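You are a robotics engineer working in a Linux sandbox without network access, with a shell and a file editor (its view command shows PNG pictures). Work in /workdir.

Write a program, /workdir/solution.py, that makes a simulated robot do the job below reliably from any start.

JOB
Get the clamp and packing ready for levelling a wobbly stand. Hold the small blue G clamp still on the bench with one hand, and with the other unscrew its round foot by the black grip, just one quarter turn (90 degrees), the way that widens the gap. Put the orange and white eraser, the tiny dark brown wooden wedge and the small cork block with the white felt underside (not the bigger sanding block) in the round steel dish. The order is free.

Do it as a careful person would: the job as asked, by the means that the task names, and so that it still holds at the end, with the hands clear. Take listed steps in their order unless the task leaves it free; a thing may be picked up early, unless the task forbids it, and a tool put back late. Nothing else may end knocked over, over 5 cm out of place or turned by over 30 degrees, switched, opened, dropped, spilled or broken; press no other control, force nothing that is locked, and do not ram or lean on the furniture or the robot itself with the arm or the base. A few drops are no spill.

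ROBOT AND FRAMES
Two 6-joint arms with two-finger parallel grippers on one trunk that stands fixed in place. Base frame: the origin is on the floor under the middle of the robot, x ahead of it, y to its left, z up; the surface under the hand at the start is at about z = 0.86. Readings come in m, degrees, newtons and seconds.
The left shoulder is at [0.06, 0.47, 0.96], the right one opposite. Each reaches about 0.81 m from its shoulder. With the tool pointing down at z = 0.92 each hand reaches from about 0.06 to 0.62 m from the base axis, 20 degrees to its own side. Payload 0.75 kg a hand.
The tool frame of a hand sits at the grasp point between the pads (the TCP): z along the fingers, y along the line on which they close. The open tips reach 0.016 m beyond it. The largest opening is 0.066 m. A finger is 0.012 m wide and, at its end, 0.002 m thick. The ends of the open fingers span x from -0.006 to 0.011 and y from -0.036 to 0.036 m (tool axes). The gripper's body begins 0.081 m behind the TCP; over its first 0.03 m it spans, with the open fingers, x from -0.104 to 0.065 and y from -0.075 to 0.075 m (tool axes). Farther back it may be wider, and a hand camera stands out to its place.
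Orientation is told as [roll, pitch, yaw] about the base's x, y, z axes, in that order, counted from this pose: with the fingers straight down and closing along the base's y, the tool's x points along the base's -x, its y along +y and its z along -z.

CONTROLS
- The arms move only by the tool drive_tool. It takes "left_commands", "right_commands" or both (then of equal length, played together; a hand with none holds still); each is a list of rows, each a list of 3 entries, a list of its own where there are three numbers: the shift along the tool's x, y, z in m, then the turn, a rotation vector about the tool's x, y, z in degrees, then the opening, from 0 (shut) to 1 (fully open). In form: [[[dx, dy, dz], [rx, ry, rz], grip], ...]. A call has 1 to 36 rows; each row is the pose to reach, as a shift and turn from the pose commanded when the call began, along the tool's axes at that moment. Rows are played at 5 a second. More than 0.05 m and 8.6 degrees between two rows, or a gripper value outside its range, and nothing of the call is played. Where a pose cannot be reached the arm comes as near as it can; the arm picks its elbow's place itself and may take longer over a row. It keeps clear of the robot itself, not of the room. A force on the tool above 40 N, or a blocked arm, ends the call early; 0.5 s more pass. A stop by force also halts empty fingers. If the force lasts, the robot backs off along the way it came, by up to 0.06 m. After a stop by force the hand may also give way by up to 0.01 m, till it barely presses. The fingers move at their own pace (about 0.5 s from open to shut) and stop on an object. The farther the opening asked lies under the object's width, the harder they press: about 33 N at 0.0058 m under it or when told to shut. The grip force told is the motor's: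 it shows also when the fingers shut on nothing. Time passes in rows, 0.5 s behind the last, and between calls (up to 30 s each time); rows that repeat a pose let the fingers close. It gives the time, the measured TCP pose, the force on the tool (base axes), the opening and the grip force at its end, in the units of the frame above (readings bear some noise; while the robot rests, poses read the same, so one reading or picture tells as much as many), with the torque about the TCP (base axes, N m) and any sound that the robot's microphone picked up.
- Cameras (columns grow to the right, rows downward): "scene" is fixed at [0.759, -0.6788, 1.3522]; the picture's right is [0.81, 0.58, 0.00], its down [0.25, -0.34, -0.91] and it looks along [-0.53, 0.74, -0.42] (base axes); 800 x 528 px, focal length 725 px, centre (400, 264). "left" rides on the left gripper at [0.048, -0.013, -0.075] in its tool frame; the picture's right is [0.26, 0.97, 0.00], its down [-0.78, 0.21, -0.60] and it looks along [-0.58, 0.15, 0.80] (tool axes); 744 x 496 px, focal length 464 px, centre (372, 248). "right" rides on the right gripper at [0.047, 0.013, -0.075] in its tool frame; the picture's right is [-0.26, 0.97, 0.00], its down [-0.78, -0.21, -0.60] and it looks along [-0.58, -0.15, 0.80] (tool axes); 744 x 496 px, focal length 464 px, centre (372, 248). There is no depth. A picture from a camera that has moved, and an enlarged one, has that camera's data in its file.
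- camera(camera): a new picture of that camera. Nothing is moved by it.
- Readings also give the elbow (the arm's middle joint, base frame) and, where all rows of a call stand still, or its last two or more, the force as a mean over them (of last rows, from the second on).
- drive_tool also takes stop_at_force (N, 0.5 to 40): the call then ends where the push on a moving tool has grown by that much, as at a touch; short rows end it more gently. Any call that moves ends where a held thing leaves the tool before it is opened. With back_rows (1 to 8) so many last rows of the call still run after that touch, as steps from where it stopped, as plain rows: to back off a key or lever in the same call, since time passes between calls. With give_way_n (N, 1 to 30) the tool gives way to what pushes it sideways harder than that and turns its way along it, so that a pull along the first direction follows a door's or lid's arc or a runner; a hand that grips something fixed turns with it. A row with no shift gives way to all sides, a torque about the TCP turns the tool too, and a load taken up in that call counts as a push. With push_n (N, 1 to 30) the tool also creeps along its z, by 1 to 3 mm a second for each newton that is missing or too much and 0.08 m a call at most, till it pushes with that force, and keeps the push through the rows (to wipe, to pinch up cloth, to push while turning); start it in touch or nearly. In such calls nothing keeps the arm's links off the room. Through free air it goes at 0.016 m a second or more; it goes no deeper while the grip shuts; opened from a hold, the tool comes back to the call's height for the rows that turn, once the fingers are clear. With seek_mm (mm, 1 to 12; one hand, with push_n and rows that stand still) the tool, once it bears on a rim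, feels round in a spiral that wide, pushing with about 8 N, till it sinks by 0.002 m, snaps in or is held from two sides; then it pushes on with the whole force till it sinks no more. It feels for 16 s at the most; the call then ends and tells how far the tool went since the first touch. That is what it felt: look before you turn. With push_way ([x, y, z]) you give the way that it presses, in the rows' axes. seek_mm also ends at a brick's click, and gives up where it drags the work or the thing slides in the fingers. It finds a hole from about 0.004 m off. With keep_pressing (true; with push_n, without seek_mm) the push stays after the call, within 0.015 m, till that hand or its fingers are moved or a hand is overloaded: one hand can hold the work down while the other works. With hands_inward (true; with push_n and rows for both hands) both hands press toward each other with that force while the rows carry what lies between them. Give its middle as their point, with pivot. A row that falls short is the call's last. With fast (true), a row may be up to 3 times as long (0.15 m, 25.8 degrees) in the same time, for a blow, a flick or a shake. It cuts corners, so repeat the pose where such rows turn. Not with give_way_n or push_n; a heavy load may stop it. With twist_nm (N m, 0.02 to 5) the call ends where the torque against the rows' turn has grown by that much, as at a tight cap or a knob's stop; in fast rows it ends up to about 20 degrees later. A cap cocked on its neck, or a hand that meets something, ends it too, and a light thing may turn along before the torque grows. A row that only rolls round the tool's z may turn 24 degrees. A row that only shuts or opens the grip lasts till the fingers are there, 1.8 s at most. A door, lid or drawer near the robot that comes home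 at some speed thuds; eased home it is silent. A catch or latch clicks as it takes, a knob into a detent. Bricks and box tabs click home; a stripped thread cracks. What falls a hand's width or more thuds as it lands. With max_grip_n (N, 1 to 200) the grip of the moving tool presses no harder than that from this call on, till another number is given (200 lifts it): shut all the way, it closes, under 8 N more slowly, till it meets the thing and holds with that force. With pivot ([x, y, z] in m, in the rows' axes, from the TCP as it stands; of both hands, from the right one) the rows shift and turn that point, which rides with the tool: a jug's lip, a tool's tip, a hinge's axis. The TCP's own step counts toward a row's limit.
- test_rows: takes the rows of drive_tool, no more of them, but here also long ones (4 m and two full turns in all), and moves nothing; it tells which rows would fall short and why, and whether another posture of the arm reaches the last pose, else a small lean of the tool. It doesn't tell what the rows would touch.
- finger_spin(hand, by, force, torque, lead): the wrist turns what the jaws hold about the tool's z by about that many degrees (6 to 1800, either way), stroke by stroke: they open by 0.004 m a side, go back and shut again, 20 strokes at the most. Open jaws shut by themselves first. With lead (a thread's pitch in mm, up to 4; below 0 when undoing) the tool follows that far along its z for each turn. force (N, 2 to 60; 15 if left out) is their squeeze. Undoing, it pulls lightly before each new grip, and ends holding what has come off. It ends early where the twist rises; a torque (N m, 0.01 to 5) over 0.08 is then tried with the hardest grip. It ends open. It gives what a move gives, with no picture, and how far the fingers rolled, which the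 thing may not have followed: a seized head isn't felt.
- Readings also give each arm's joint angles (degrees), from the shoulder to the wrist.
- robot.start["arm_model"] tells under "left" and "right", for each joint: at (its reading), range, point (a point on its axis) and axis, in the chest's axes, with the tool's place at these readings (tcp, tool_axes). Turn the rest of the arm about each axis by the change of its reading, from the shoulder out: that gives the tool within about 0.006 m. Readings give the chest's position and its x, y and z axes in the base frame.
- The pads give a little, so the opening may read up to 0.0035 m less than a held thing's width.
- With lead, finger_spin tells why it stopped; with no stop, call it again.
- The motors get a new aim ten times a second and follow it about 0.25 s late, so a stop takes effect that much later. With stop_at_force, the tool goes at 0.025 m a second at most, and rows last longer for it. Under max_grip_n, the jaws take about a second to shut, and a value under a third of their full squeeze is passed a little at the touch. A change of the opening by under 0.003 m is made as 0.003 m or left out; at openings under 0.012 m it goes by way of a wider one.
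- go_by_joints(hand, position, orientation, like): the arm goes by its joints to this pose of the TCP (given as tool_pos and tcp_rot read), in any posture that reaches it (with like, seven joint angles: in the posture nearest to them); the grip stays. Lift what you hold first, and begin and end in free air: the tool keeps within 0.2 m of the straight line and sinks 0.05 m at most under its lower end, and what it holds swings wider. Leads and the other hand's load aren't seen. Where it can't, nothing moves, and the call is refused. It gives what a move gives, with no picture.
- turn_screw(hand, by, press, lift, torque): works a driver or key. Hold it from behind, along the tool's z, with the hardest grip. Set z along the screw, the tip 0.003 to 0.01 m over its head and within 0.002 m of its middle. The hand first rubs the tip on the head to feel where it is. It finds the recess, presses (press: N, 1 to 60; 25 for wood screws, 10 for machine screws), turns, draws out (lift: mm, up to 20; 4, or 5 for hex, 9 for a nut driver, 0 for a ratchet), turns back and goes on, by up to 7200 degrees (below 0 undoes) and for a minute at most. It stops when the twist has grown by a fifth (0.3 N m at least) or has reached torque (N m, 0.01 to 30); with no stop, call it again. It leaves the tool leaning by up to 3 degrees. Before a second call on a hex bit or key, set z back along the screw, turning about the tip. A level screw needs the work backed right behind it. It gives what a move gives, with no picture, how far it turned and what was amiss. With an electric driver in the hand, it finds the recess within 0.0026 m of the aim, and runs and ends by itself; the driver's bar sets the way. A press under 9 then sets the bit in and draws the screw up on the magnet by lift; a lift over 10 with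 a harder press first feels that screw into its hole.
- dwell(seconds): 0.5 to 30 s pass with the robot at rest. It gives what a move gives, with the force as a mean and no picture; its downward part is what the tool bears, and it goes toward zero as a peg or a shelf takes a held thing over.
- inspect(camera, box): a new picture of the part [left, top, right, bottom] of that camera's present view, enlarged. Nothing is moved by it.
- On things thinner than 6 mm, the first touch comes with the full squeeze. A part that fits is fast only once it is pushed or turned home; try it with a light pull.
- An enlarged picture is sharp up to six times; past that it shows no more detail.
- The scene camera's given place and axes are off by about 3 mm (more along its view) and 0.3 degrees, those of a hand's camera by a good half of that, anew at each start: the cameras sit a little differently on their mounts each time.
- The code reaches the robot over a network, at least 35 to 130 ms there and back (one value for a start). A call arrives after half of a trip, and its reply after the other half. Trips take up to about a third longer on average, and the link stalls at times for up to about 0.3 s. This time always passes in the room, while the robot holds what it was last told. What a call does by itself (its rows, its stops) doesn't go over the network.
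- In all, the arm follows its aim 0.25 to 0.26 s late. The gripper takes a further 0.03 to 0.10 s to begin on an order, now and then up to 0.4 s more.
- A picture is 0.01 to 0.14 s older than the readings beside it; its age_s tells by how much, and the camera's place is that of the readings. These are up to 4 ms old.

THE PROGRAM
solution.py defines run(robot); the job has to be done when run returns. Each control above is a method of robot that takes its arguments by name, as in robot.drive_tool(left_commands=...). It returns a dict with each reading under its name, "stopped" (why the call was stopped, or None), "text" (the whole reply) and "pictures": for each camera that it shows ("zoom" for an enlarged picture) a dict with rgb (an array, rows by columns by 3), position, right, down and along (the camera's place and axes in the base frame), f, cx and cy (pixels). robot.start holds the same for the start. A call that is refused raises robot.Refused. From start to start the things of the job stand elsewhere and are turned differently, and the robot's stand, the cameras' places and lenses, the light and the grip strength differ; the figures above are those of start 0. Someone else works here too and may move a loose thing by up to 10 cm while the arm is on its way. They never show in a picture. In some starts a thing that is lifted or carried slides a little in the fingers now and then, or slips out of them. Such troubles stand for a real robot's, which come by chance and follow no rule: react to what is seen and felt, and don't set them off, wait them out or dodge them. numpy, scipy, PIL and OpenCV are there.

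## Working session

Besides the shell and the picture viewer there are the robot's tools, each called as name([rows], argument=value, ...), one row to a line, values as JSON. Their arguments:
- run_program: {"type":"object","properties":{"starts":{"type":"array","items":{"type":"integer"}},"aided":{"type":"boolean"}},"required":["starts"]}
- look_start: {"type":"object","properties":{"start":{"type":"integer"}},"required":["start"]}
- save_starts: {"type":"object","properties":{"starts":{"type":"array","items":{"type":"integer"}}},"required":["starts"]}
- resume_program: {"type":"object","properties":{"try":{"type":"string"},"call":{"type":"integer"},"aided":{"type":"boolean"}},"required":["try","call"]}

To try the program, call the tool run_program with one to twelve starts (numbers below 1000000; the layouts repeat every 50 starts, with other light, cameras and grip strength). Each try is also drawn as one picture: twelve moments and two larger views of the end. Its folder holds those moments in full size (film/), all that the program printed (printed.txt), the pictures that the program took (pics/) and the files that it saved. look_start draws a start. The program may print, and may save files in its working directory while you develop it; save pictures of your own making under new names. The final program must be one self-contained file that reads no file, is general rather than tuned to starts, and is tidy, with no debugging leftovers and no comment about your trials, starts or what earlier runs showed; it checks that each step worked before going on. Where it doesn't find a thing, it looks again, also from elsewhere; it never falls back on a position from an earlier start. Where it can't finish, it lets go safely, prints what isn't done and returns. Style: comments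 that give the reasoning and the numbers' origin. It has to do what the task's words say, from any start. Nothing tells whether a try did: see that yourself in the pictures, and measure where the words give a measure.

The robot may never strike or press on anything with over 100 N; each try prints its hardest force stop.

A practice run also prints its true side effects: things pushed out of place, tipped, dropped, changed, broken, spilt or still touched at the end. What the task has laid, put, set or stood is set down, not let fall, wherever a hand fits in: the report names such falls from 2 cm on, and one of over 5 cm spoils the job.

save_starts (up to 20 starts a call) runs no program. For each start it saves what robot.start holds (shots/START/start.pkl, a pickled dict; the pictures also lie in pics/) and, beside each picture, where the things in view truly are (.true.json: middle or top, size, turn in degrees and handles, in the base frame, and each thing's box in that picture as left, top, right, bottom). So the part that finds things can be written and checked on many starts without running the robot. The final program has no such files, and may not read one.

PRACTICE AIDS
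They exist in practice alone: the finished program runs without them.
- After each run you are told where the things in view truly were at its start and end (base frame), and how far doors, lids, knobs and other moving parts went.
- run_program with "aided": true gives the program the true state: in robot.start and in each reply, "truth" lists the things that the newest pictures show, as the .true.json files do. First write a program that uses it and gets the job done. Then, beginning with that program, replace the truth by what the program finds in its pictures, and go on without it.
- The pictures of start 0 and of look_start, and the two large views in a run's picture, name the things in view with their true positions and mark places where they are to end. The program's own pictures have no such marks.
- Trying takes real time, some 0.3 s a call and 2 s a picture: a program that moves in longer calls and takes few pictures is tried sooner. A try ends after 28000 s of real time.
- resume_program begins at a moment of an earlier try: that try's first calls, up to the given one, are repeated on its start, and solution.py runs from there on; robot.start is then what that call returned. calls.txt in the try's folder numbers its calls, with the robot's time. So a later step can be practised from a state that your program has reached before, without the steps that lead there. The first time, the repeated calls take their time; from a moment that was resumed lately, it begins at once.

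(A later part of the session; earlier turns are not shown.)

```bash
cd /workdir && cat src/30_vision.py src/35_search.py
```

```text
# ---------------------------------------------------------------------- vision
# A colour is told by three numbers from the logarithms of R, G and B, each counted from the
# bench's own colour in the same camera, which takes out exposure and colour cast.
COLOUR_AXES = np.array([[1, 0, -1],              # warmth
                        [-1, 2, -1],             # yellow against red
                        [1 / 3, 1 / 3, 1 / 3]], np.float32)      # brightness
WOOD = np.array([0.42, 0.03])            # the bench's usual warmth and yellowness
#COLOURS
GREYS = ("white", "steel", "black")      # these overlap, so they are not told from each other


def likelihood(colours, material):
    total = 0.0
    for weight, *numbers in COLOURS[material]:
        (w, y, b), spread, (y_on_w, b_on_w) = numbers[:3], numbers[3:6], numbers[6:]
        warm = colours[..., 0] - w
        misfit = ((warm / spread[0]) ** 2
                  + ((colours[..., 1] - y - y_on_w * warm) / spread[1]) ** 2
                  + ((colours[..., 2] - b - b_on_w * warm) / spread[2]) ** 2)
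        # Student's tails: a strange light lowers the likelihood without ruling the material out.
        total = total + weight / float(np.prod(spread)) * (1 + misfit / 7) ** -5
    return total


def camera_pose(picture):
    axes = np.array([picture["right"], picture["down"], picture["along"]]).T
    return pose(picture["position"], Rotation.from_matrix(axes).as_matrix())


class View:
    """A picture, its camera's pose in the base frame, and the pixels that are covered."""

    def __init__(self, picture, woods, covers, tool=None, mount=None):
        """woods: the bench's colour in this camera's pictures so far. covers: (parts, pose) that
        block the view. A hand's camera sits at `mount` on `tool`."""
        self.f, self.centre = picture["f"], np.array([picture["cx"], picture["cy"]]) - 0.5
        self.camera = camera_pose(picture) if tool is None else tool @ mount
        # How far the camera may be from there (m, radians), as a shift and turn of the pivot:
        # the scene camera's stated error, or that of a hand's readings.
        self.pivot = self.camera if tool is None else tool
        self.spread = np.repeat((0.003, 0.005) if tool is None else (0.0035, 0.04), 3)
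        smooth = cv2.GaussianBlur(picture["rgb"].astype(np.float32), (0, 0), 0.8)
        self.colours = np.log(smooth + 8) @ COLOUR_AXES.T      # + 8 keeps dark grain small
        self.covered = np.zeros(self.colours.shape[:2], np.uint8)
        for parts, where in covers:
            self.cover(parts, where)
        rows, columns = np.nonzero(self.covered[::4, ::4] == 0)
        bench = on_bench(self.on_level(4 * np.c_[columns, rows], BENCH), -0.04)
        sample = self.colours[4 * rows, 4 * columns][bench if bench.sum() > 200 else ...]
        wood = np.r_[WOOD, np.percentile(sample[:, 2], 70)]
        for width in (2.5, 1.5, 1.0):    # home in on the commonest wood colour
            near = (np.abs(sample - wood) < width * np.array([0.07, 0.035, 0.35])).all(1)
            if near.sum() > 200:
                wood = np.median(sample[near], 0)
        woods.append(wood)               # the median outvotes views that show little bench
        self.colours -= np.median(woods, 0).astype(np.float32)
        self.shares, self.likelihoods = {}, None

    def share(self, material):
        """For each pixel the chance that it shows this material."""
        if material not in self.shares:
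            if self.likelihoods is None:
                soft = cv2.GaussianBlur(self.colours, (0, 0), 1.0)
                self.likelihoods = {m: likelihood(soft, m) for m in COLOURS}
            rivals = [m for m in COLOURS if m == material or not (m in GREYS and material in GREYS)]
            total = sum(self.likelihoods[m] for m in rivals) + ANY_COLOUR
            self.shares[material] = (self.likelihoods[material] / total).astype(np.float32)
        return self.shares[material]

    def pixels(self, points):
        """Pixels of points given in the camera's frame."""
        return points[..., :2] / np.maximum(points[..., 2:], 0.005) * self.f + self.centre

    def project(self, points):
        return self.pixels(apply(inv(self.camera), np.atleast_2d(points)))

    def on_level(self, pixels, z):
        """Where the pixels' rays meet the height z; NaN if they don't."""
        flat = (np.atleast_2d(pixels) - self.centre) / self.f
        rays = np.c_[flat, np.ones(len(flat))] @ self.camera[:3, :3].T
        length = (z - self.camera[2, 3]) / np.where(rays[:, 2] < -0.03, rays[:, 2], np.nan)
        return self.camera[:3, 3] + rays * length[:, None]

    def hull(self, part, in_camera):
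        return cv2.convexHull(self.pixels(apply(in_camera, part.corners)).astype(np.float32))[:, 0]

    def cover(self, parts, where, margin=6):
        """Mark the pixels behind these parts, and a margin, as telling nothing."""
        in_camera = inv(self.camera) @ where
        for part in parts:
            if apply(in_camera, part.corners)[:, 2].min() > 0.005:
                hull = self.hull(part, in_camera).astype(np.int32)
                cv2.fillConvexPoly(self.covered, hull, 1)
                cv2.polylines(self.covered, [hull], True, 1, 2 * margin + 1)

    def sample(self, image, pixels, outside=0.0):
        at = pixels.astype(np.float32)
        return cv2.remap(image, at[..., 0], at[..., 1], cv2.INTER_LINEAR, borderValue=outside)


def outline(view, parts, in_camera, count=140):
    """Points spread along the parts' common outline: their places on the model, outward
    normals in the picture, the parts' rounding and materials."""
    hulls = []
    for part in parts:
        at = view.pixels(apply(in_camera, part.corners)).astype(np.float32)
        order = cv2.convexHull(at, returnPoints=False)[:, 0]
        along = np.roll(at[order], -1, 0) - at[order]
        lengths = np.maximum(norm(along, axis=1), 1e-6)
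        hulls.append((order, at[order], lengths, along[:, ::-1] * [1, -1] / lengths[:, None]))
    spacing = sum(h[2].sum() for h in hulls) / count
    radii = [p.rounding * view.f / max(apply(in_camera, p.corners)[:, 2].mean(), 0.005)
             for p in parts]
    found = []
    for i, (part, (order, _, lengths, normals)) in enumerate(zip(parts, hulls)):
        ends = np.cumsum(lengths)
        way = np.arange(spacing / 2, ends[-1], spacing)
        edge = np.searchsorted(ends, way)
        s = 1 - ((ends[edge] - way) / lengths[edge])[:, None]
        points = part.corners[order[edge]] * (1 - s) + part.corners[np.roll(order, -1)[edge]] * s
        beside = view.pixels(apply(in_camera, points)) + normals[edge] * (radii[i] + 1.5)
        free = np.ones(len(way), bool)
        for j, (_, corners, _, outward) in enumerate(hulls):
            if j != i:
                free &= ((beside[:, None] - corners) * outward).sum(-1).max(1) > radii[j] + 0.5
        found.append((points[free], normals[edge][free], np.full(free.sum(), part.rounding),
                      np.full(free.sum(), part.material)))
    return [np.concatenate(column) for column in zip(*found)]


def edges(view, at, normals, materials, reach):
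    """For each outline point: how far out along its normal (px) the material ends, how clearly
    (0 to 1), and whether the place can be seen at all."""
    step, n, band = max(0.5, reach / 10), 10, 5
    ticks = np.arange(-n - band, n + band + 1)
    rays = at[:, None] + normals[:, None] * (step * ticks)[:, None]
    lines = [rays + k * (normals[:, ::-1] * [1, -1])[:, None] for k in (-1.5, 0, 1.5)]
    colours = sum(view.sample(view.colours, l) for l in lines) / 3
    share = np.zeros(rays.shape[:2])
    for material in set(materials):
        rows = materials == material
        share[rows] = sum(view.sample(view.share(material), l[rows]) for l in lines) / 3
    covered = view.sample(view.covered, rays, 1) > 0
    covered = ndimage.maximum_filter1d(covered, 5, axis=1)[:, band:-band]
    # The material has to end there, and the colour has to change sharply.
    ends = ndimage.correlate1d(share, np.r_[np.ones(band), 0, -np.ones(band)] / band, axis=1)
    ends = np.maximum(ends[:, band:-band], 0) * ~covered
    change = norm(np.gradient(colours, axis=1) * [1, 1.5, 1], axis=-1)[:, band:-band]
    score = ends * change * np.exp(-0.5 * (ticks[band:-band] / n) ** 2)
    best = np.clip(score.argmax(1), 1, 2 * n - 1)
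    rows = np.arange(len(at))
    a, b, c = (score[rows, best + k] for k in (-1, 0, 1))
    between = np.clip((a - c) / (2 * np.minimum(a - 2 * b + c, -1e-9)), -0.5, 0.5)
    return (best - n + between) * step, ends[rows, best], ~covered[:, n]


def fit(view, parts, placing, spread, reaches):
    """Lay the parts' outline on the picture's edges. placing(x) gives the parts' pose in the
    camera's frame; x is held to zero as firmly as `spread` says. Returns x, the share of the
    visible outline that lies on an edge, and the share of the outline that is visible."""
    x, firmness = np.zeros(len(spread)), np.diag(spread ** -2)
    nudges = np.diag(1e-4 * spread)
    for reach in reaches:
        points, normals, rounding, materials = outline(view, parts, placing(x))
        if len(points) < 10:
            return x, 0.0, 0.0

        def places(y):
            seen = apply(placing(y), points)
            return view.pixels(seen) + normals * (rounding * view.f / seen[:, 2])[:, None]

        at = places(x)
        offset, clarity, visible = edges(view, at, normals, materials, reach)
        slopes = np.stack([((places(x + d) - at) * normals).sum(1) / d.sum() for d in nudges], 1)
        left = offset
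        for tolerance in (reach, reach / 3, reach / 5):
            # Errors along one edge go together, so a point counts as if it were 3 px uncertain.
            weights = clarity / (1 + (left / max(tolerance, 0.8)) ** 2) ** 2 / 9
            total = slopes.T @ (weights[:, None] * slopes) + firmness
            change = np.linalg.solve(total, slopes.T @ (weights * offset) - firmness @ x)
            left = offset - slopes @ change
        x = x + change
    on_edge = np.minimum(2 * clarity, 1) / (1 + (left / (0.6 * reach)) ** 4)
    return x, float(on_edge[visible].sum() / max(visible.sum(), 1)), visible.mean()


def silhouette(view, parts, in_camera, to_small, size):
    """The parts drawn from back to front on a small picture: a mask for each material."""
    masks = {p.material: np.zeros((size, size), np.float32) for p in parts}
    for part in sorted(parts, key=lambda p: -apply(in_camera, p.corners)[:, 2].mean()):
        hull = np.clip(16 * to_small(view.hull(part, in_camera)), -1e5, 1e5).astype(np.int32)
        for material, mask in masks.items():
            cv2.fillConvexPoly(mask, hull, float(material == part.material), shift=4)
    return masks


def spots(view, shape, level, wanted, count=5):
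    """Places on the bench where the picture has a patch of the shape's colour and rough size."""
    (x0, y0), (x1, y1) = WORK_AREA
    step, height = 0.005, level + shape.middle[2]
    grid = np.moveaxis(np.mgrid[x0:x1:step, y0:y1:step, height:height + 1], 0, -1)[:, :, 0]
    share = view.sample(view.share(shape.material) * (view.covered == 0), view.project(grid))
    rays = grid - view.camera[:3, 3]
    share *= rays[..., 2] < -0.2 * norm(rays, axis=-1)      # flatter rays smear a thing out
    radius = shape.radius / step
    peaks = (ndimage.gaussian_filter(share, radius / 2)
             - 0.8 * ndimage.gaussian_filter(share, radius * 1.5))
    top = (peaks == ndimage.maximum_filter(peaks, int(2 * radius))) & (peaks > 0.08)
    return list(filter(wanted, grid[top][np.argsort(-peaks[top])]))[:count]


def matches(view, shape, spot, level, count=3):
    """The poses near a spot whose silhouettes match the colours best, on any side and turned
    any way. The picture is scaled down to 10 px for the shape's radius."""
    size, half = 110, 35
    scale = 10 * norm(spot - view.camera[:3, 3]) / (shape.radius * view.f)
    middle = view.project(spot)[0]
    pixels = middle + (np.dstack(np.meshgrid(*[np.arange(size)] * 2)) - size / 2) / scale
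    visible = np.float32(view.sample(view.covered, pixels, 1) == 0)
    shares = {p.material: view.sample(view.share(p.material), pixels) * visible
              for p in shape.parts}

    def total(image, mask):
        return cv2.matchTemplate(image, mask, cv2.TM_CCORR)

    found = []
    for rest, yaw in itertools.product(shape.rests, range(0, 360, 360 if shape is DISH else 15)):
        lying = turn("z", yaw) @ rest
        own = apply(lying, shape.middle[None])[0]
        lying = shifted(lying, np.r_[spot[:2] - own[:2], level])
        masks = silhouette(view, shape.parts, inv(view.camera) @ lying,
                           lambda at: (at - middle) * scale + half, 2 * half)
        whole = sum(masks.values())
        halo = cv2.dilate(whole, np.ones((7, 7))) - whole
        # The tenth added below the line keeps a pose from winning by being hidden.
        score = (sum(total(shares[m], masks[m]) for m in masks)
                 / (total(visible, whole) + 0.1 * whole.sum() + 1)
                 - total(shares[shape.material], halo) / (total(visible, halo) + 1))
        _, best, _, corner = cv2.minMaxLoc(score)
        there = view.on_level(middle + (np.array(corner) + half - size / 2) / scale, spot[2])[0]
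        if best > 0.25 and on_bench(there):
            found.append((best - 0.05 * (rest is not shape.rests[0]), shifted(lying, there - spot)))
    found.sort(key=lambda f: -f[0])
    return [f[1] for f in found[:count] if f[0] > found[0][0] - 0.1]


Sighting = collections.namedtuple("Sighting", "pose error quality visible")


def small_pose(x):
    return pose(x[:3], Rotation.from_rotvec(x[3:]).as_matrix())


def filling(view, parts, in_camera):
    """The share of the visible silhouette that has the colours it should."""
    at = np.concatenate([view.hull(p, in_camera) for p in parts])
    low, size = at.min(0), 48
    scale = size / np.ptp(at, axis=0).max()
    pixels = low + np.dstack(np.meshgrid(*[np.arange(size)] * 2)) / scale
    visible = view.sample(view.covered, pixels, 1) == 0
    masks = silhouette(view, parts, in_camera, lambda p: (p - low) * scale, size)
    right = sum((view.sample(view.share(m), pixels) * masks[m])[visible].sum() for m in masks)
    return right / (sum(masks.values())[visible].sum() + 1)


def sight(view, parts, guess, leeway=None, freedom=(0.03, 0.03, 0.5)):
    """Fit parts that lie near the guess: their place and heading on the level (`freedom`: m and
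    radians), together with the error of the camera's pose (`leeway`, else the view's spread)."""
    leeway = view.spread if leeway is None else np.array(leeway)
    mount = inv(view.camera) @ view.pivot

    def lying(x):
        return shifted(turn("z", np.degrees(x[2])) @ pose(axes=guess[:3, :3]),
                       guess[:3, 3] + [x[0], x[1], 0])

    def placing(x):
        return mount @ inv(small_pose(x[3:])) @ inv(view.pivot) @ lying(x)

    # Edges are looked for within 12 mm at first and within 1.3 mm at last.
    per_metre = view.f / norm(guess[:3, 3] - view.camera[:3, 3])
    reaches = np.clip(per_metre * np.array([12, 8, 5, 3, 2, 1.3]) / 1000, 3, 50)
    x, on_edge, visible = fit(view, parts, placing, np.r_[freedom, leeway], reaches)
    strain = np.sum((x[3:] / leeway) ** 2)       # a thing of another size needs a wrong camera
    filled = min(1.0, 0.4 + filling(view, parts, placing(x)))
    return Sighting(lying(x), small_pose(x[3:]), on_edge * filled / (1 + (strain / 25) ** 2),
                    visible)


def merit(sighting):
    return sighting.quality * min(1.0, 0.3 + sighting.visible)


def search(view, shape, level=BENCH, wanted=lambda spot: True):
    """Sightings of the shape anywhere in the picture, the best first."""
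    found = []
    for spot in spots(view, shape, level, wanted):
        tried = [sight(view, shape.parts, guess) for guess in matches(view, shape, spot, level)]
        found += sorted(tried, key=merit)[-1:]
    return sorted(found, key=merit, reverse=True)


def grip_angle(view, clamp, expected):
    """The grip's turn about the screw, from the steps in brightness between its flats. An
    octagon repeats every 45 degrees, so the answer is the one nearest to `expected`."""
    # Centre the model on the grip's own outline first: 0.2 mm sideways would be a degree.
    in_camera = inv(view.camera) @ clamp
    parts = [grip_part(expected)]
    x, _, _ = fit(view, parts, lambda x: in_camera @ pose(x), np.array([1, 2, 0.5]) / 1000,
                  (8, 5, 4))
    in_camera = in_camera @ pose(x)
    eye = inv(in_camera)[:3, 3] - GRIP_MIDDLE
    facing = np.degrees(np.arctan2(eye[2], eye[1]))
    # The edges lie on a cylinder round the screw. Unrolled, it shows them as straight steps.
    around, along = np.meshgrid(np.radians(facing + np.arange(-52, 52.1, 0.5)),
                                np.linspace(-0.017, 0.017, 60))
    points = GRIP_MIDDLE + np.stack([along, GRIP_RADIUS * np.cos(around),
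                                     GRIP_RADIUS * np.sin(around)], -1)
    pixels = view.pixels(apply(in_camera, points))
    visible = view.sample(view.covered, pixels, 1).max(1) == 0
    if visible.sum() < 15:
        return None
    profile = view.sample(view.colours, pixels)[visible, :, 2].mean(0)
    steps = np.abs(ndimage.gaussian_filter1d(profile, 3, order=1, mode="nearest")) ** 2
    phase = (steps * np.exp(8j * (around[0] - np.pi / 8))).sum() / (steps.sum() + 1e-12)
    if abs(phase) < 0.5:                 # the steps don't fall 45 degrees apart
        return None
    return expected + (np.degrees(np.angle(phase)) / 8 - expected + 22.5) % 45 - 22.5
```

```bash
cd /workdir && cat src/40_arm.py src/50_plan.py
```

```text
# ------------------------------------------------------------------------- arms
OPEN = 0.066                             # the widest opening
TRAVEL_HEIGHT = BENCH + 0.10             # a TCP this high clears all that lies in the work area


class Trouble(Exception):
    """A step didn't work out; the job goes on with a fresh look."""


class Arm:
    """Moves a hand to true poses. Two things lie between a command and the hand: the joints lag
    behind the command, which the readings show, and the hand is off its readings (`error`),
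    which only its camera shows."""

    def __init__(self, robot, name):
        self.robot, self.name, self.side = robot, name, 1 if name == "left" else -1
        self.chain = Chain(robot.start["arm_model"][name], np.array(robot.start["chest position"]))
        self.note(robot.start)
        self.mount = inv(self.reading) @ camera_pose(robot.start["pictures"][name])
        self.error, self.opening, self.woods = np.eye(4), OPEN, []
        self.learned = np.zeros((2, 6))  # further lag of each joint, going down and going up
        self.aim = self.way = None       # the commanded pose; which way each joint went last
        self.stops = 0                   # calls in a row that were stopped

    def note(self, reply):
        axes = Rotation.from_euler("xyz", reply[self.name + "_tcp_rot"], degrees=True)
        self.reading = pose(reply[self.name + "_tool_pos"], axes.as_matrix() @ DOWN)
        self.gap = reply[self.name + "_finger_gap"]
        self.angles = reply[self.name + "_joint angles"]

    @property
    def tool(self):
        return self.reading @ self.error

    def covers(self):
        return finger_parts(self.gap) + HAND_BODY, self.tool

    def view(self, covers=()):
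        picture = self.robot.camera(camera=self.name)["pictures"][self.name]
        self.reading = camera_pose(picture) @ inv(self.mount)
        covers = [(finger_parts(self.gap), self.tool), *covers]
        return View(picture, self.woods, covers, self.tool, self.mount)

    def take_aim(self):
        """Rows count from the commanded pose, which isn't always told.
        go_by_joints sets a known one: a little higher, as the arm sags below it."""
        for lift in (0.015, 0.0):
            aim = shifted(self.reading, lift * UP)
            orientation = Rotation.from_matrix(aim[:3, :3] @ DOWN).as_euler("xyz", degrees=True)
            try:
                self.note(self.robot.go_by_joints(hand=self.name, position=aim[:3, 3].tolist(),
                                                  orientation=orientation.tolist(),
                                                  like=self.angles))
                break
            except self.robot.Refused:
                continue
        self.aim, self.way = aim, np.zeros(6)

    def drive(self, steps):
        """One call: rows to these poses, counted from the commanded one. With the elbow bent by
        under 45 degrees, the joints' friction alone can read as 40 N and stop it. The answer is
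        then False, and the move may be taken up again."""
        rows = [[step[:3, 3].tolist(), rotvec(step[:3, :3]).tolist(), self.opening / OPEN]
                for step in steps]
        reply = self.robot.drive_tool(**{self.name + "_commands": rows})
        self.note(reply)
        why = reply["stopped"]
        self.stops = self.stops + 1 if why else 0
        if why:
            self.aim, self.way = self.reading if "measured" in why else None, np.zeros(6)
            if "force" not in why or self.chain.inverse(self.reading)[2] > 45 or self.stops > 10:
                raise Trouble(f"the {self.name} arm was {why}")
        return not why

    def play(self, aims):
        for first in range(0, len(aims), 36):
            batch = np.array(aims[first:first + 36])
            if not self.drive(inv(self.aim) @ batch):
                return False
            self.aim = batch[-1]
        return True

    def lag(self, joints, way):
        """Degrees by which the command has to lead each joint: a part for weight and a part for
        friction, against the way it goes. Both were measured; the shoulder's grow with reach."""
        reach = norm((self.chain.forward(joints)[:3, 3] - self.chain.shoulder)[:2])
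        weight = np.array([0, 3.35 * reach - 0.35, -0.31, 0, -0.1, 0])
        friction = np.array([0.16, 0.34 + 1.44 * reach, 0.34, 0.12, 0.19, 0.19])
        return weight + way * friction + np.abs(way) * self.learned[(way > 0) * 1, range(6)]

    def follow(self, tools, learn=True):
        """Go through these true poses, one a row. In free air, what is then left of the lag is
        learned for the next move."""
        if self.aim is None:
            self.take_aim()
        at, aims, moved = self.chain.inverse(self.reading), [self.aim], np.zeros(6, bool)
        for joints in self.chain.inverse(np.asarray(tools) @ inv(self.error)):
            joints[2] = max(joints[2], 8)                # never a quite straight elbow
            moves = np.abs(joints - at) > (0.05, 0.05, 0.07, 0.15, 0.15, 0.3)    # about 0.5 mm
            self.way = np.where(moves, np.sign(joints - at), self.way)
            at, moved = np.where(moves, joints, at), moved | moves
            aims += list(line(aims[-1], self.chain.forward(at + self.lag(at, self.way)), 0.049, 8.4))
        if not self.play(aims[1:] + aims[-1:]):
            nearest = np.argmin([np.dot(apart(self.tool, tool), (1, 0.002)) for tool in tools])
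            self.follow(tools[min(nearest + 1, len(tools) - 1):], learn)
        elif learn:
            left = np.clip(at - self.chain.inverse(self.reading), -0.5, 0.5)
            self.learned[(self.way > 0) * 1, range(6)] += 0.8 * left * moved
            self.learned = np.clip(self.learned, -1, 1)

    def straight(self, tool, step=0.012, learn=True):
        self.follow(line(self.tool, tool, step, 4), learn)

    def settle(self, tool, tolerance=0.0015):
        """Take up what the last move left. That may be due to a touch, so it isn't kept."""
        learned = self.learned.copy()
        for _ in range(3):
            if apart(self.tool, tool)[0] > tolerance:
                self.follow([tool])
        self.learned = learned

    def swing(self, tool, step=0.03):
        """Go by the joints, which keeps the wrist within its range; rise early, sink late."""
        start, end = self.chain.inverse(self.reading), self.chain.inverse(tool @ inv(self.error))
        n = int(max(2, 1.4 * apart(self.tool, tool)[0] / step, np.abs(end - start).max() / 6))
        s = (1 - np.cos(np.pi * np.arange(1, n + 1) / n)) / 2        # a soft start and stop
        tools = self.chain.forward(start + s[:, None] * (end - start)) @ self.error
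        climb = tool[2, 3] - self.tool[2, 3]
        tools[:, 2, 3] = self.tool[2, 3] + climb * (1 - (1 - s) ** 2 if climb > 0 else s ** 2)
        self.follow(tools)

    def raised(self, tool, height):
        """The pose lifted to a height; where the arm is at full stretch, also drawn back."""
        inward = self.chain.shoulder - tool[:3, 3]
        inward = np.r_[inward[:2] / norm(inward[:2]), 0]
        ups = shifted(tool, max(height - tool[2, 3], 0) * UP + np.arange(16)[:, None] * 0.005 * inward)
        bends = self.chain.inverse(ups)[:, 2]
        return ups[np.argmax(bends >= min(20, bends.max()))]

    def rise(self, height=TRAVEL_HEIGHT):
        if self.tool[2, 3] < height - 0.01:
            self.straight(self.raised(self.tool, height), 0.02)

    def grip(self, opening):
        self.opening = float(np.clip(opening, 0, OPEN))
        while not self.drive([np.eye(4)] * 3):
            pass

    def holds(self):
        """Whether something keeps the shut fingers apart; the thinnest thing is 12 mm."""
        return self.opening == 0 and self.gap > 0.004

    def park(self):
        """High over its own side, out of the other arm's way."""
        self.rise()
        self.error = np.eye(4)
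        home = pose([0.29, self.side * 0.40, BENCH + 0.22]) @ turn("z", -15 * self.side)
        if apart(self.tool, home @ pose(axes=DOWN))[0] > 0.03:
            self.swing(home @ pose(axes=DOWN))

    def heading(self, point):
        return np.degrees(np.arctan2(*(point - self.chain.shoulder)[1::-1]))

    def distance(self, point):
        return norm((point - self.chain.shoulder)[:2])


# --------------------------------------------------------------------- planning
# Many poses of the hand are tried, and the cheapest is taken. A cost of 1 is about what it is
# worth to give up all the wanted room beside the fingers.
PADS = np.array([0.003, 0.0, 0.013])     # where the fingertips pinch, in the tool frame
BACK = np.array([0.15, 0.0, -1.0])       # the way back from a grasp; it keeps the thing in view
STATIONS = (0.075, 0.03)                 # how far back on it the hand stops to look
CLUTTER_HEIGHT = 0.035                   # of the sponge, tins and blocks that lie about


class Thing:
    def __init__(self, shape, where=None):
        self.shape, self.name, self.pose = shape, shape.name, where
        self.packed = False              # seen in the dish
        self.due = False                 # expected there: let go in it, or nowhere else

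    @property
    def middle(self):
        return apply(self.pose, self.shape.middle[None])[0]

    def distance(self, points):
        local = (points - self.pose[:3, 3]) @ self.pose[:3, :3]
        if self.shape is DISH:
            return np.maximum(norm(local[..., :2], axis=-1) - DISH_RIM, local[..., 2] - DISH_HEIGHT)
        return np.min([part.distance(local) for part in self.shape.parts], 0)


def finger_points(gap, length=0.071):
    """Points along the edges of both fingers, this far from the tips, for the opening(s)."""
    z = 16 - np.arange(0, 1000 * length + 1, 7.1)
    x0, x1, y0, y1 = (np.interp(-z, -FINGER[:, 0], column) for column in FINGER.T[1:])
    one = np.concatenate([np.c_[x, y, z] for x in (x0, x1) for y in (y0, y1)]) / 1000
    one = one + np.multiply.outer(gap, [0, 0.5, 0])[..., None, :]
    return np.concatenate([one, one * [1, -1, 1]], -2)


BODY_POINTS = np.array([[x, y, part.high[2]] for part in HAND_BODY[:3]
                        for x in np.linspace(part.low[0], part.high[0], 4)
                        for y in np.linspace(part.low[1], part.high[1], 4)])


def combinations(*values):
    return np.array(list(itertools.product(*values)), float).T


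def hand_axes(heading, roll, lean):
    """The fingers point down and `lean` on along the heading; `roll` tips them about it."""
    return turn("z", heading) @ turn("x", roll) @ turn("y", -lean) @ pose(axes=DOWN)


def lack(room, wanted):
    """Cost of having less room than wanted: 1 at none, and steeply more for an overlap."""
    return np.maximum(1 - room / wanted, 0) ** 2


def stretch_cost(arm, *tools):
    """Joints within 12 degrees of their limits leave little for corrections."""
    slack = np.min([arm.chain.slack(t @ inv(arm.error)) for t in tools], 0)
    return np.where(slack < 0, np.inf, lack(slack, 12))


def body_cost(tools, obstacles):
    body = apply(tools, BODY_POINTS)
    cost = 0.5 * lack(body[..., 2].min(-1) - BENCH - CLUTTER_HEIGHT, 0.012)
    return cost + sum(2 * lack(thing.distance(body).min(-1), 0.012) for thing in obstacles)


def cheapest(costs, further):
    """Index and total of the best candidate. further(indices) adds costs that are slow to work
    out, so it is asked only while a candidate can still win."""
    order, best = np.argsort(costs), (None, np.inf)
    for first in range(0, len(order), 200):
        batch = order[first:first + 200]
        if not costs[batch[0]] < best[1]:
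            break
        totals = costs[batch] + further(batch)
        if totals.min() < best[1]:
            best = batch[totals.argmin()], totals.min()
    return best


Grasp = collections.namedtuple("Grasp", "cost tool opening width")


def best_grasp(arm, axes, points, heights, openings, widths, costs, obstacles):
    """Choose among pinches with these axes over these points, the lower fingertip at these
    heights. The way in has to be within reach and free, too."""
    tips = apply(axes, finger_points(openings, 0))[..., 2].min(-1)
    tools = pose(np.c_[(points - axes[:, :3, :3] @ PADS)[:, :2], heights - tips], axes[:, :3, :3])
    ways = [tools @ pose(back * BACK) for back in (0, 0.015, *STATIONS)]
    costs = costs + stretch_cost(arm, ways[0], ways[2])

    def crowding(batch):
        fingers = np.concatenate([apply(way[batch], finger_points(openings[batch]))
                                  for way in ways], 1)
        return (sum(lack(thing.distance(fingers).min(-1), 0.006) for thing in obstacles)
                + np.max([body_cost(way[batch], obstacles) for way in ways[::2]], 0))

    index, cost = cheapest(costs, crowding)
    if index is None:
        return Grasp(np.inf, None, 0, 0)
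    return Grasp(cost, tools[index], openings[index], widths[index])


def needed_lean(arm, point):
    """The least outward lean with which the hand reaches down to a point."""
    leans = np.arange(0, 61, 5.0)
    tools = shifted(hand_axes(arm.heading(point), 0, leans), np.r_[point[:2], FLOOR + 0.02])
    enough = arm.chain.inverse(tools)[:, 2] > 22
    return leans[np.argmax(enough)] if enough.any() else leans[-1]


def plan_pick(arm, thing, wanted_lean, obstacles):
    """Pinch a thing across its width. With the lean that the dish will need, it arrives flat.
    Far out, the hand may have to come askew; the jaws then turn the thing as they shut."""
    size = np.ptp(thing.shape.corners, axis=0)
    across = 1 if abs(thing.pose[2, 1]) < 0.7 else 2             # its height, if on its side
    heights = apply(thing.pose, thing.shape.corners)[:, 2]
    low, tall = max(heights.min(), BENCH), np.ptp(heights)
    flip, skew, roll, lean, along, depth, margin = combinations(
        (-90, 90), (0, -15, 15, -28, 28, -40, 40), (0, -7, 7, -14, 14), range(-10, 46, 5),
        (0, -0.14, 0.14, -0.28, 0.28), (0.021, 0.010), (0.008, 0.004))
    heading = np.degrees(np.arctan2(*thing.pose[1::-1, across])) + flip + skew
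    weight = thing.shape.corners.mean(0) + thing.shape.heavy_end
    points = apply(thing.pose, weight + np.outer(along * size[0], [1, 0, 0]))
    slant = np.radians(np.abs(skew))
    openings = (size[across] + 0.011 * np.sin(slant)) / np.cos(slant) + 2 * margin
    costs = (np.abs(lean - wanted_lean) / 50 + np.abs(skew) / 20 + np.abs(roll) / 20
             + 1.5 * np.abs(along) + 0.6 * (depth < 0.02) + 0.4 * (margin < 0.008)
             + np.where(openings > OPEN, np.inf, 0))
    return best_grasp(arm, hand_axes(heading, roll, lean), points,
                      low + np.maximum(tall - depth, 0.0025), openings,
                      np.full(len(costs), size[across]), costs, obstacles)


def pinched(thing, tool):
    """A thing's pose in the hand once the jaws have squared and centred it."""
    held = inv(tool) @ thing.pose
    across = held[:3, np.abs(held[1, :3]).argmax()]
    sine = np.cross(across, [0, np.sign(across[1]), 0])
    square = Rotation.from_rotvec(sine / np.sinc(np.arcsin(norm(sine)) / np.pi)).as_matrix()
    held = pose(PADS, square) @ pose(-PADS) @ held
    return shifted(held, apply(held, thing.shape.corners).mean(0) * [0, -1, 0])


def plan_hold(arm, clamp, obstacles):
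    """Pinch the clamp's back or its fixed jaw, away from the hand that turns the grip."""
    places = np.array([(x, 0.028, 0) for x in (-0.026, -0.012, 0.002)]      # x, y, direction
                      + [(-0.046, y, 90) for y in (-0.02, -0.005)])
    place, flip, roll, lean, margin = combinations(range(len(places)), (0, 180), (0, -7, 7),
                                                   range(-10, 46, 5), (0.008, 0.005))
    x, y, direction = places[place.astype(int)].T
    heading = np.degrees(np.arctan2(*clamp.pose[1::-1, 0])) + direction + flip
    costs = np.abs(lean - 20) / 50 + np.abs(roll) / 20 + 0.4 * (margin < 0.008)
    widths = np.full(len(costs), 0.0156)
    return best_grasp(arm, hand_axes(heading, roll, lean), apply(clamp.pose, np.c_[x, y, 0 * x]),
                      BENCH + 0.008, widths + 2 * margin, widths, costs, obstacles + [clamp])


def on_grip(clamp, roll, lean):
    """The hand on the grip, rolled about the screw, pointing at the frame. The tips reach only
    3 mm past the axis, which is 12 mm up: the lower one has to stay off the bench."""
    axes = hand_axes(180, 0, lean)
    tips = apply(axes, finger_points(0.0, 0))[..., 2].min(-1)
    shift = np.concatenate([-(axes[..., :3, :3] @ PADS)[..., :2], -tips[..., None] - 0.003], -1)
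    return clamp.pose @ pose(GRIP_MIDDLE) @ turn("x", roll) @ shifted(axes, shift)


Stroke = collections.namedtuple("Stroke", "cost roll lean sweep")


def plan_stroke(arm, clamp, angle, by, obstacles):
    """Roll and lean at which to take the grip, now at `angle`, to turn it on `by` degrees: on
    its flats and with the hand upright if the reach allows."""
    roll, lean = combinations(angle % 45 + np.arange(-90, 46, 7.5), range(0, 51, 5))
    ends = [on_grip(clamp, roll + part, lean) for part in (0, by)]
    sweep = np.stack(ends + [end @ pose(STATIONS[0] * BACK) for end in ends], 1)
    tipped = np.maximum(np.abs(roll), np.abs(roll + by))
    costs = (np.abs(lean - 25) / 50 + np.abs((roll - angle + 22.5) % 45 - 22.5) / 22.5
             + (tipped / 30) ** 4 + stretch_cost(arm, *sweep.swapaxes(0, 1))
             + body_cost(sweep, obstacles).max(1))
    best = costs.argmin()
    return Stroke(costs[best], roll[best], lean[best], sweep[best])


def laid_down(shape, where):
    """How a thing comes to lie on the dish's floor when it is let go at this pose."""
    rest = max(shape.rests, key=lambda r: r[2, :3] @ where[2, :3])       # the side it is nearest to
    heading = (where @ inv(rest))[:2, :2]
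    lying = turn("z", np.degrees(np.arctan2(heading[1, 0] - heading[0, 1], heading.trace()))) @ rest
    offset = (apply(where, shape.corners) - apply(lying, shape.corners)).mean(0)
    return shifted(lying, np.r_[offset[:2], FLOOR])


Places = collections.namedtuple("Places", "shape costs tools lying footprints fingers")


def places_in_dish(arm, shape, held, opening, dish, obstacles):
    """Ways to set down a thing that sits at `held` in the hand: for each spot and heading in
    the dish, the cheapest. Only where nothing else reaches is it let go above the floor."""
    grid = [p for p in itertools.product(np.arange(-0.045, 0.046, 0.009), repeat=2)
            if norm(p) < 0.05]
    cell, swerve, roll, lean, drop = combinations(range(len(grid)), range(-40, 41, 20),
                                                  range(-20, 21, 10), range(0, 61, 5),
                                                  (0, 0.012, 0.028))
    axes = hand_axes(arm.heading(dish.middle) + swerve, roll, lean)
    corners = apply(axes @ held, shape.corners)
    middles = corners.mean(1)
    lowest = np.minimum(corners[..., 2].min(1),
                        apply(axes, finger_points(opening, 0))[..., 2].min(1))
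    spot = dish.middle[:2] + np.array(grid)[cell.astype(int)]
    tools = shifted(axes, np.c_[spot - middles[:, :2], FLOOR + drop - lowest])
    # How far its middle sinks when it is let go and falls flat.
    fall = drop + middles[:, 2] - lowest - np.ptp(shape.corners[:, 2]) / 2
    out = norm(apply(tools @ held, shape.corners)[..., :2] - dish.middle[:2], axis=-1).max(1)
    costs = (np.maximum(fall, 0) / 0.015) ** 2 + fall / 0.03 + lack(FLOOR_RADIUS - out, 0.005)
    keep = np.flatnonzero((costs < 12) & (fall < 0.042))
    costs[keep] += stretch_cost(arm, tools[keep])
    keep = keep[np.isfinite(costs[keep])]
    for batch in np.array_split(keep, len(keep) // 1000 + 1):
        fingers = apply(tools[batch], finger_points(opening))
        height = fingers[..., 2] - BENCH
        wall = np.interp(height, (FLOOR - BENCH, DISH_HEIGHT), (FLOOR_RADIUS, MOUTH_RADIUS))
        room = np.maximum(wall - norm(fingers[..., :2] - dish.middle[:2], axis=-1),
                          height - DISH_HEIGHT)
        costs[batch] += 2 * lack(room.min(1), 0.008) + body_cost(tools[batch], obstacles + [dish])
    keep = keep[np.argsort(costs[keep])]
    keep = keep[np.sort(np.unique(np.c_[cell, swerve][keep], axis=0, return_index=True)[1])][:200]
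    things = tools[keep] @ held
    lying = shifted(turn("z", np.degrees(np.arctan2(things[:, 1, 0], things[:, 0, 0]))),
                    np.c_[spot[keep], np.full(len(keep), FLOOR)])
    low, high = shape.corners.min(0), shape.corners.max(0)
    footprint = np.array([[x, y, 0.006] for x in np.linspace(low[0], high[0], 9)
                          for y in np.linspace(low[1], high[1], 5)])
    return Places(shape, costs[keep], tools[keep], lying, apply(lying, footprint),
                  apply(tools[keep], finger_points(opening, 0.036)))


def clash(places, thing):
    """Cost for each of the places of a thing that lies in the dish already."""
    return (2 * lack(thing.distance(places.footprints).min(-1), 0.008)
            + lack(thing.distance(places.fingers).min(-1), 0.005))


def plan_packing(turns, packed):
    """Index and cost of the first thing's place that leaves the best room for the later ones.
    The dish is small for all three with fingers between them."""
    total = 0.0
    for i, places in enumerate(turns):
        shape = [-1 if k == i else 1 for k in range(len(turns))]
        own = places.costs + sum(clash(places, thing) for thing in packed)
        total = total + np.float32(own).reshape(shape)
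        for j, earlier in enumerate(turns[:i]):
            pairs = np.float32([clash(places, Thing(earlier.shape, at)) for at in earlier.lying])
            total = total + pairs.reshape([len(t.costs) if k in (i, j) else 1
                                           for k, t in enumerate(turns)])
    return np.unravel_index(total.argmin(), total.shape), float(total.min())
```

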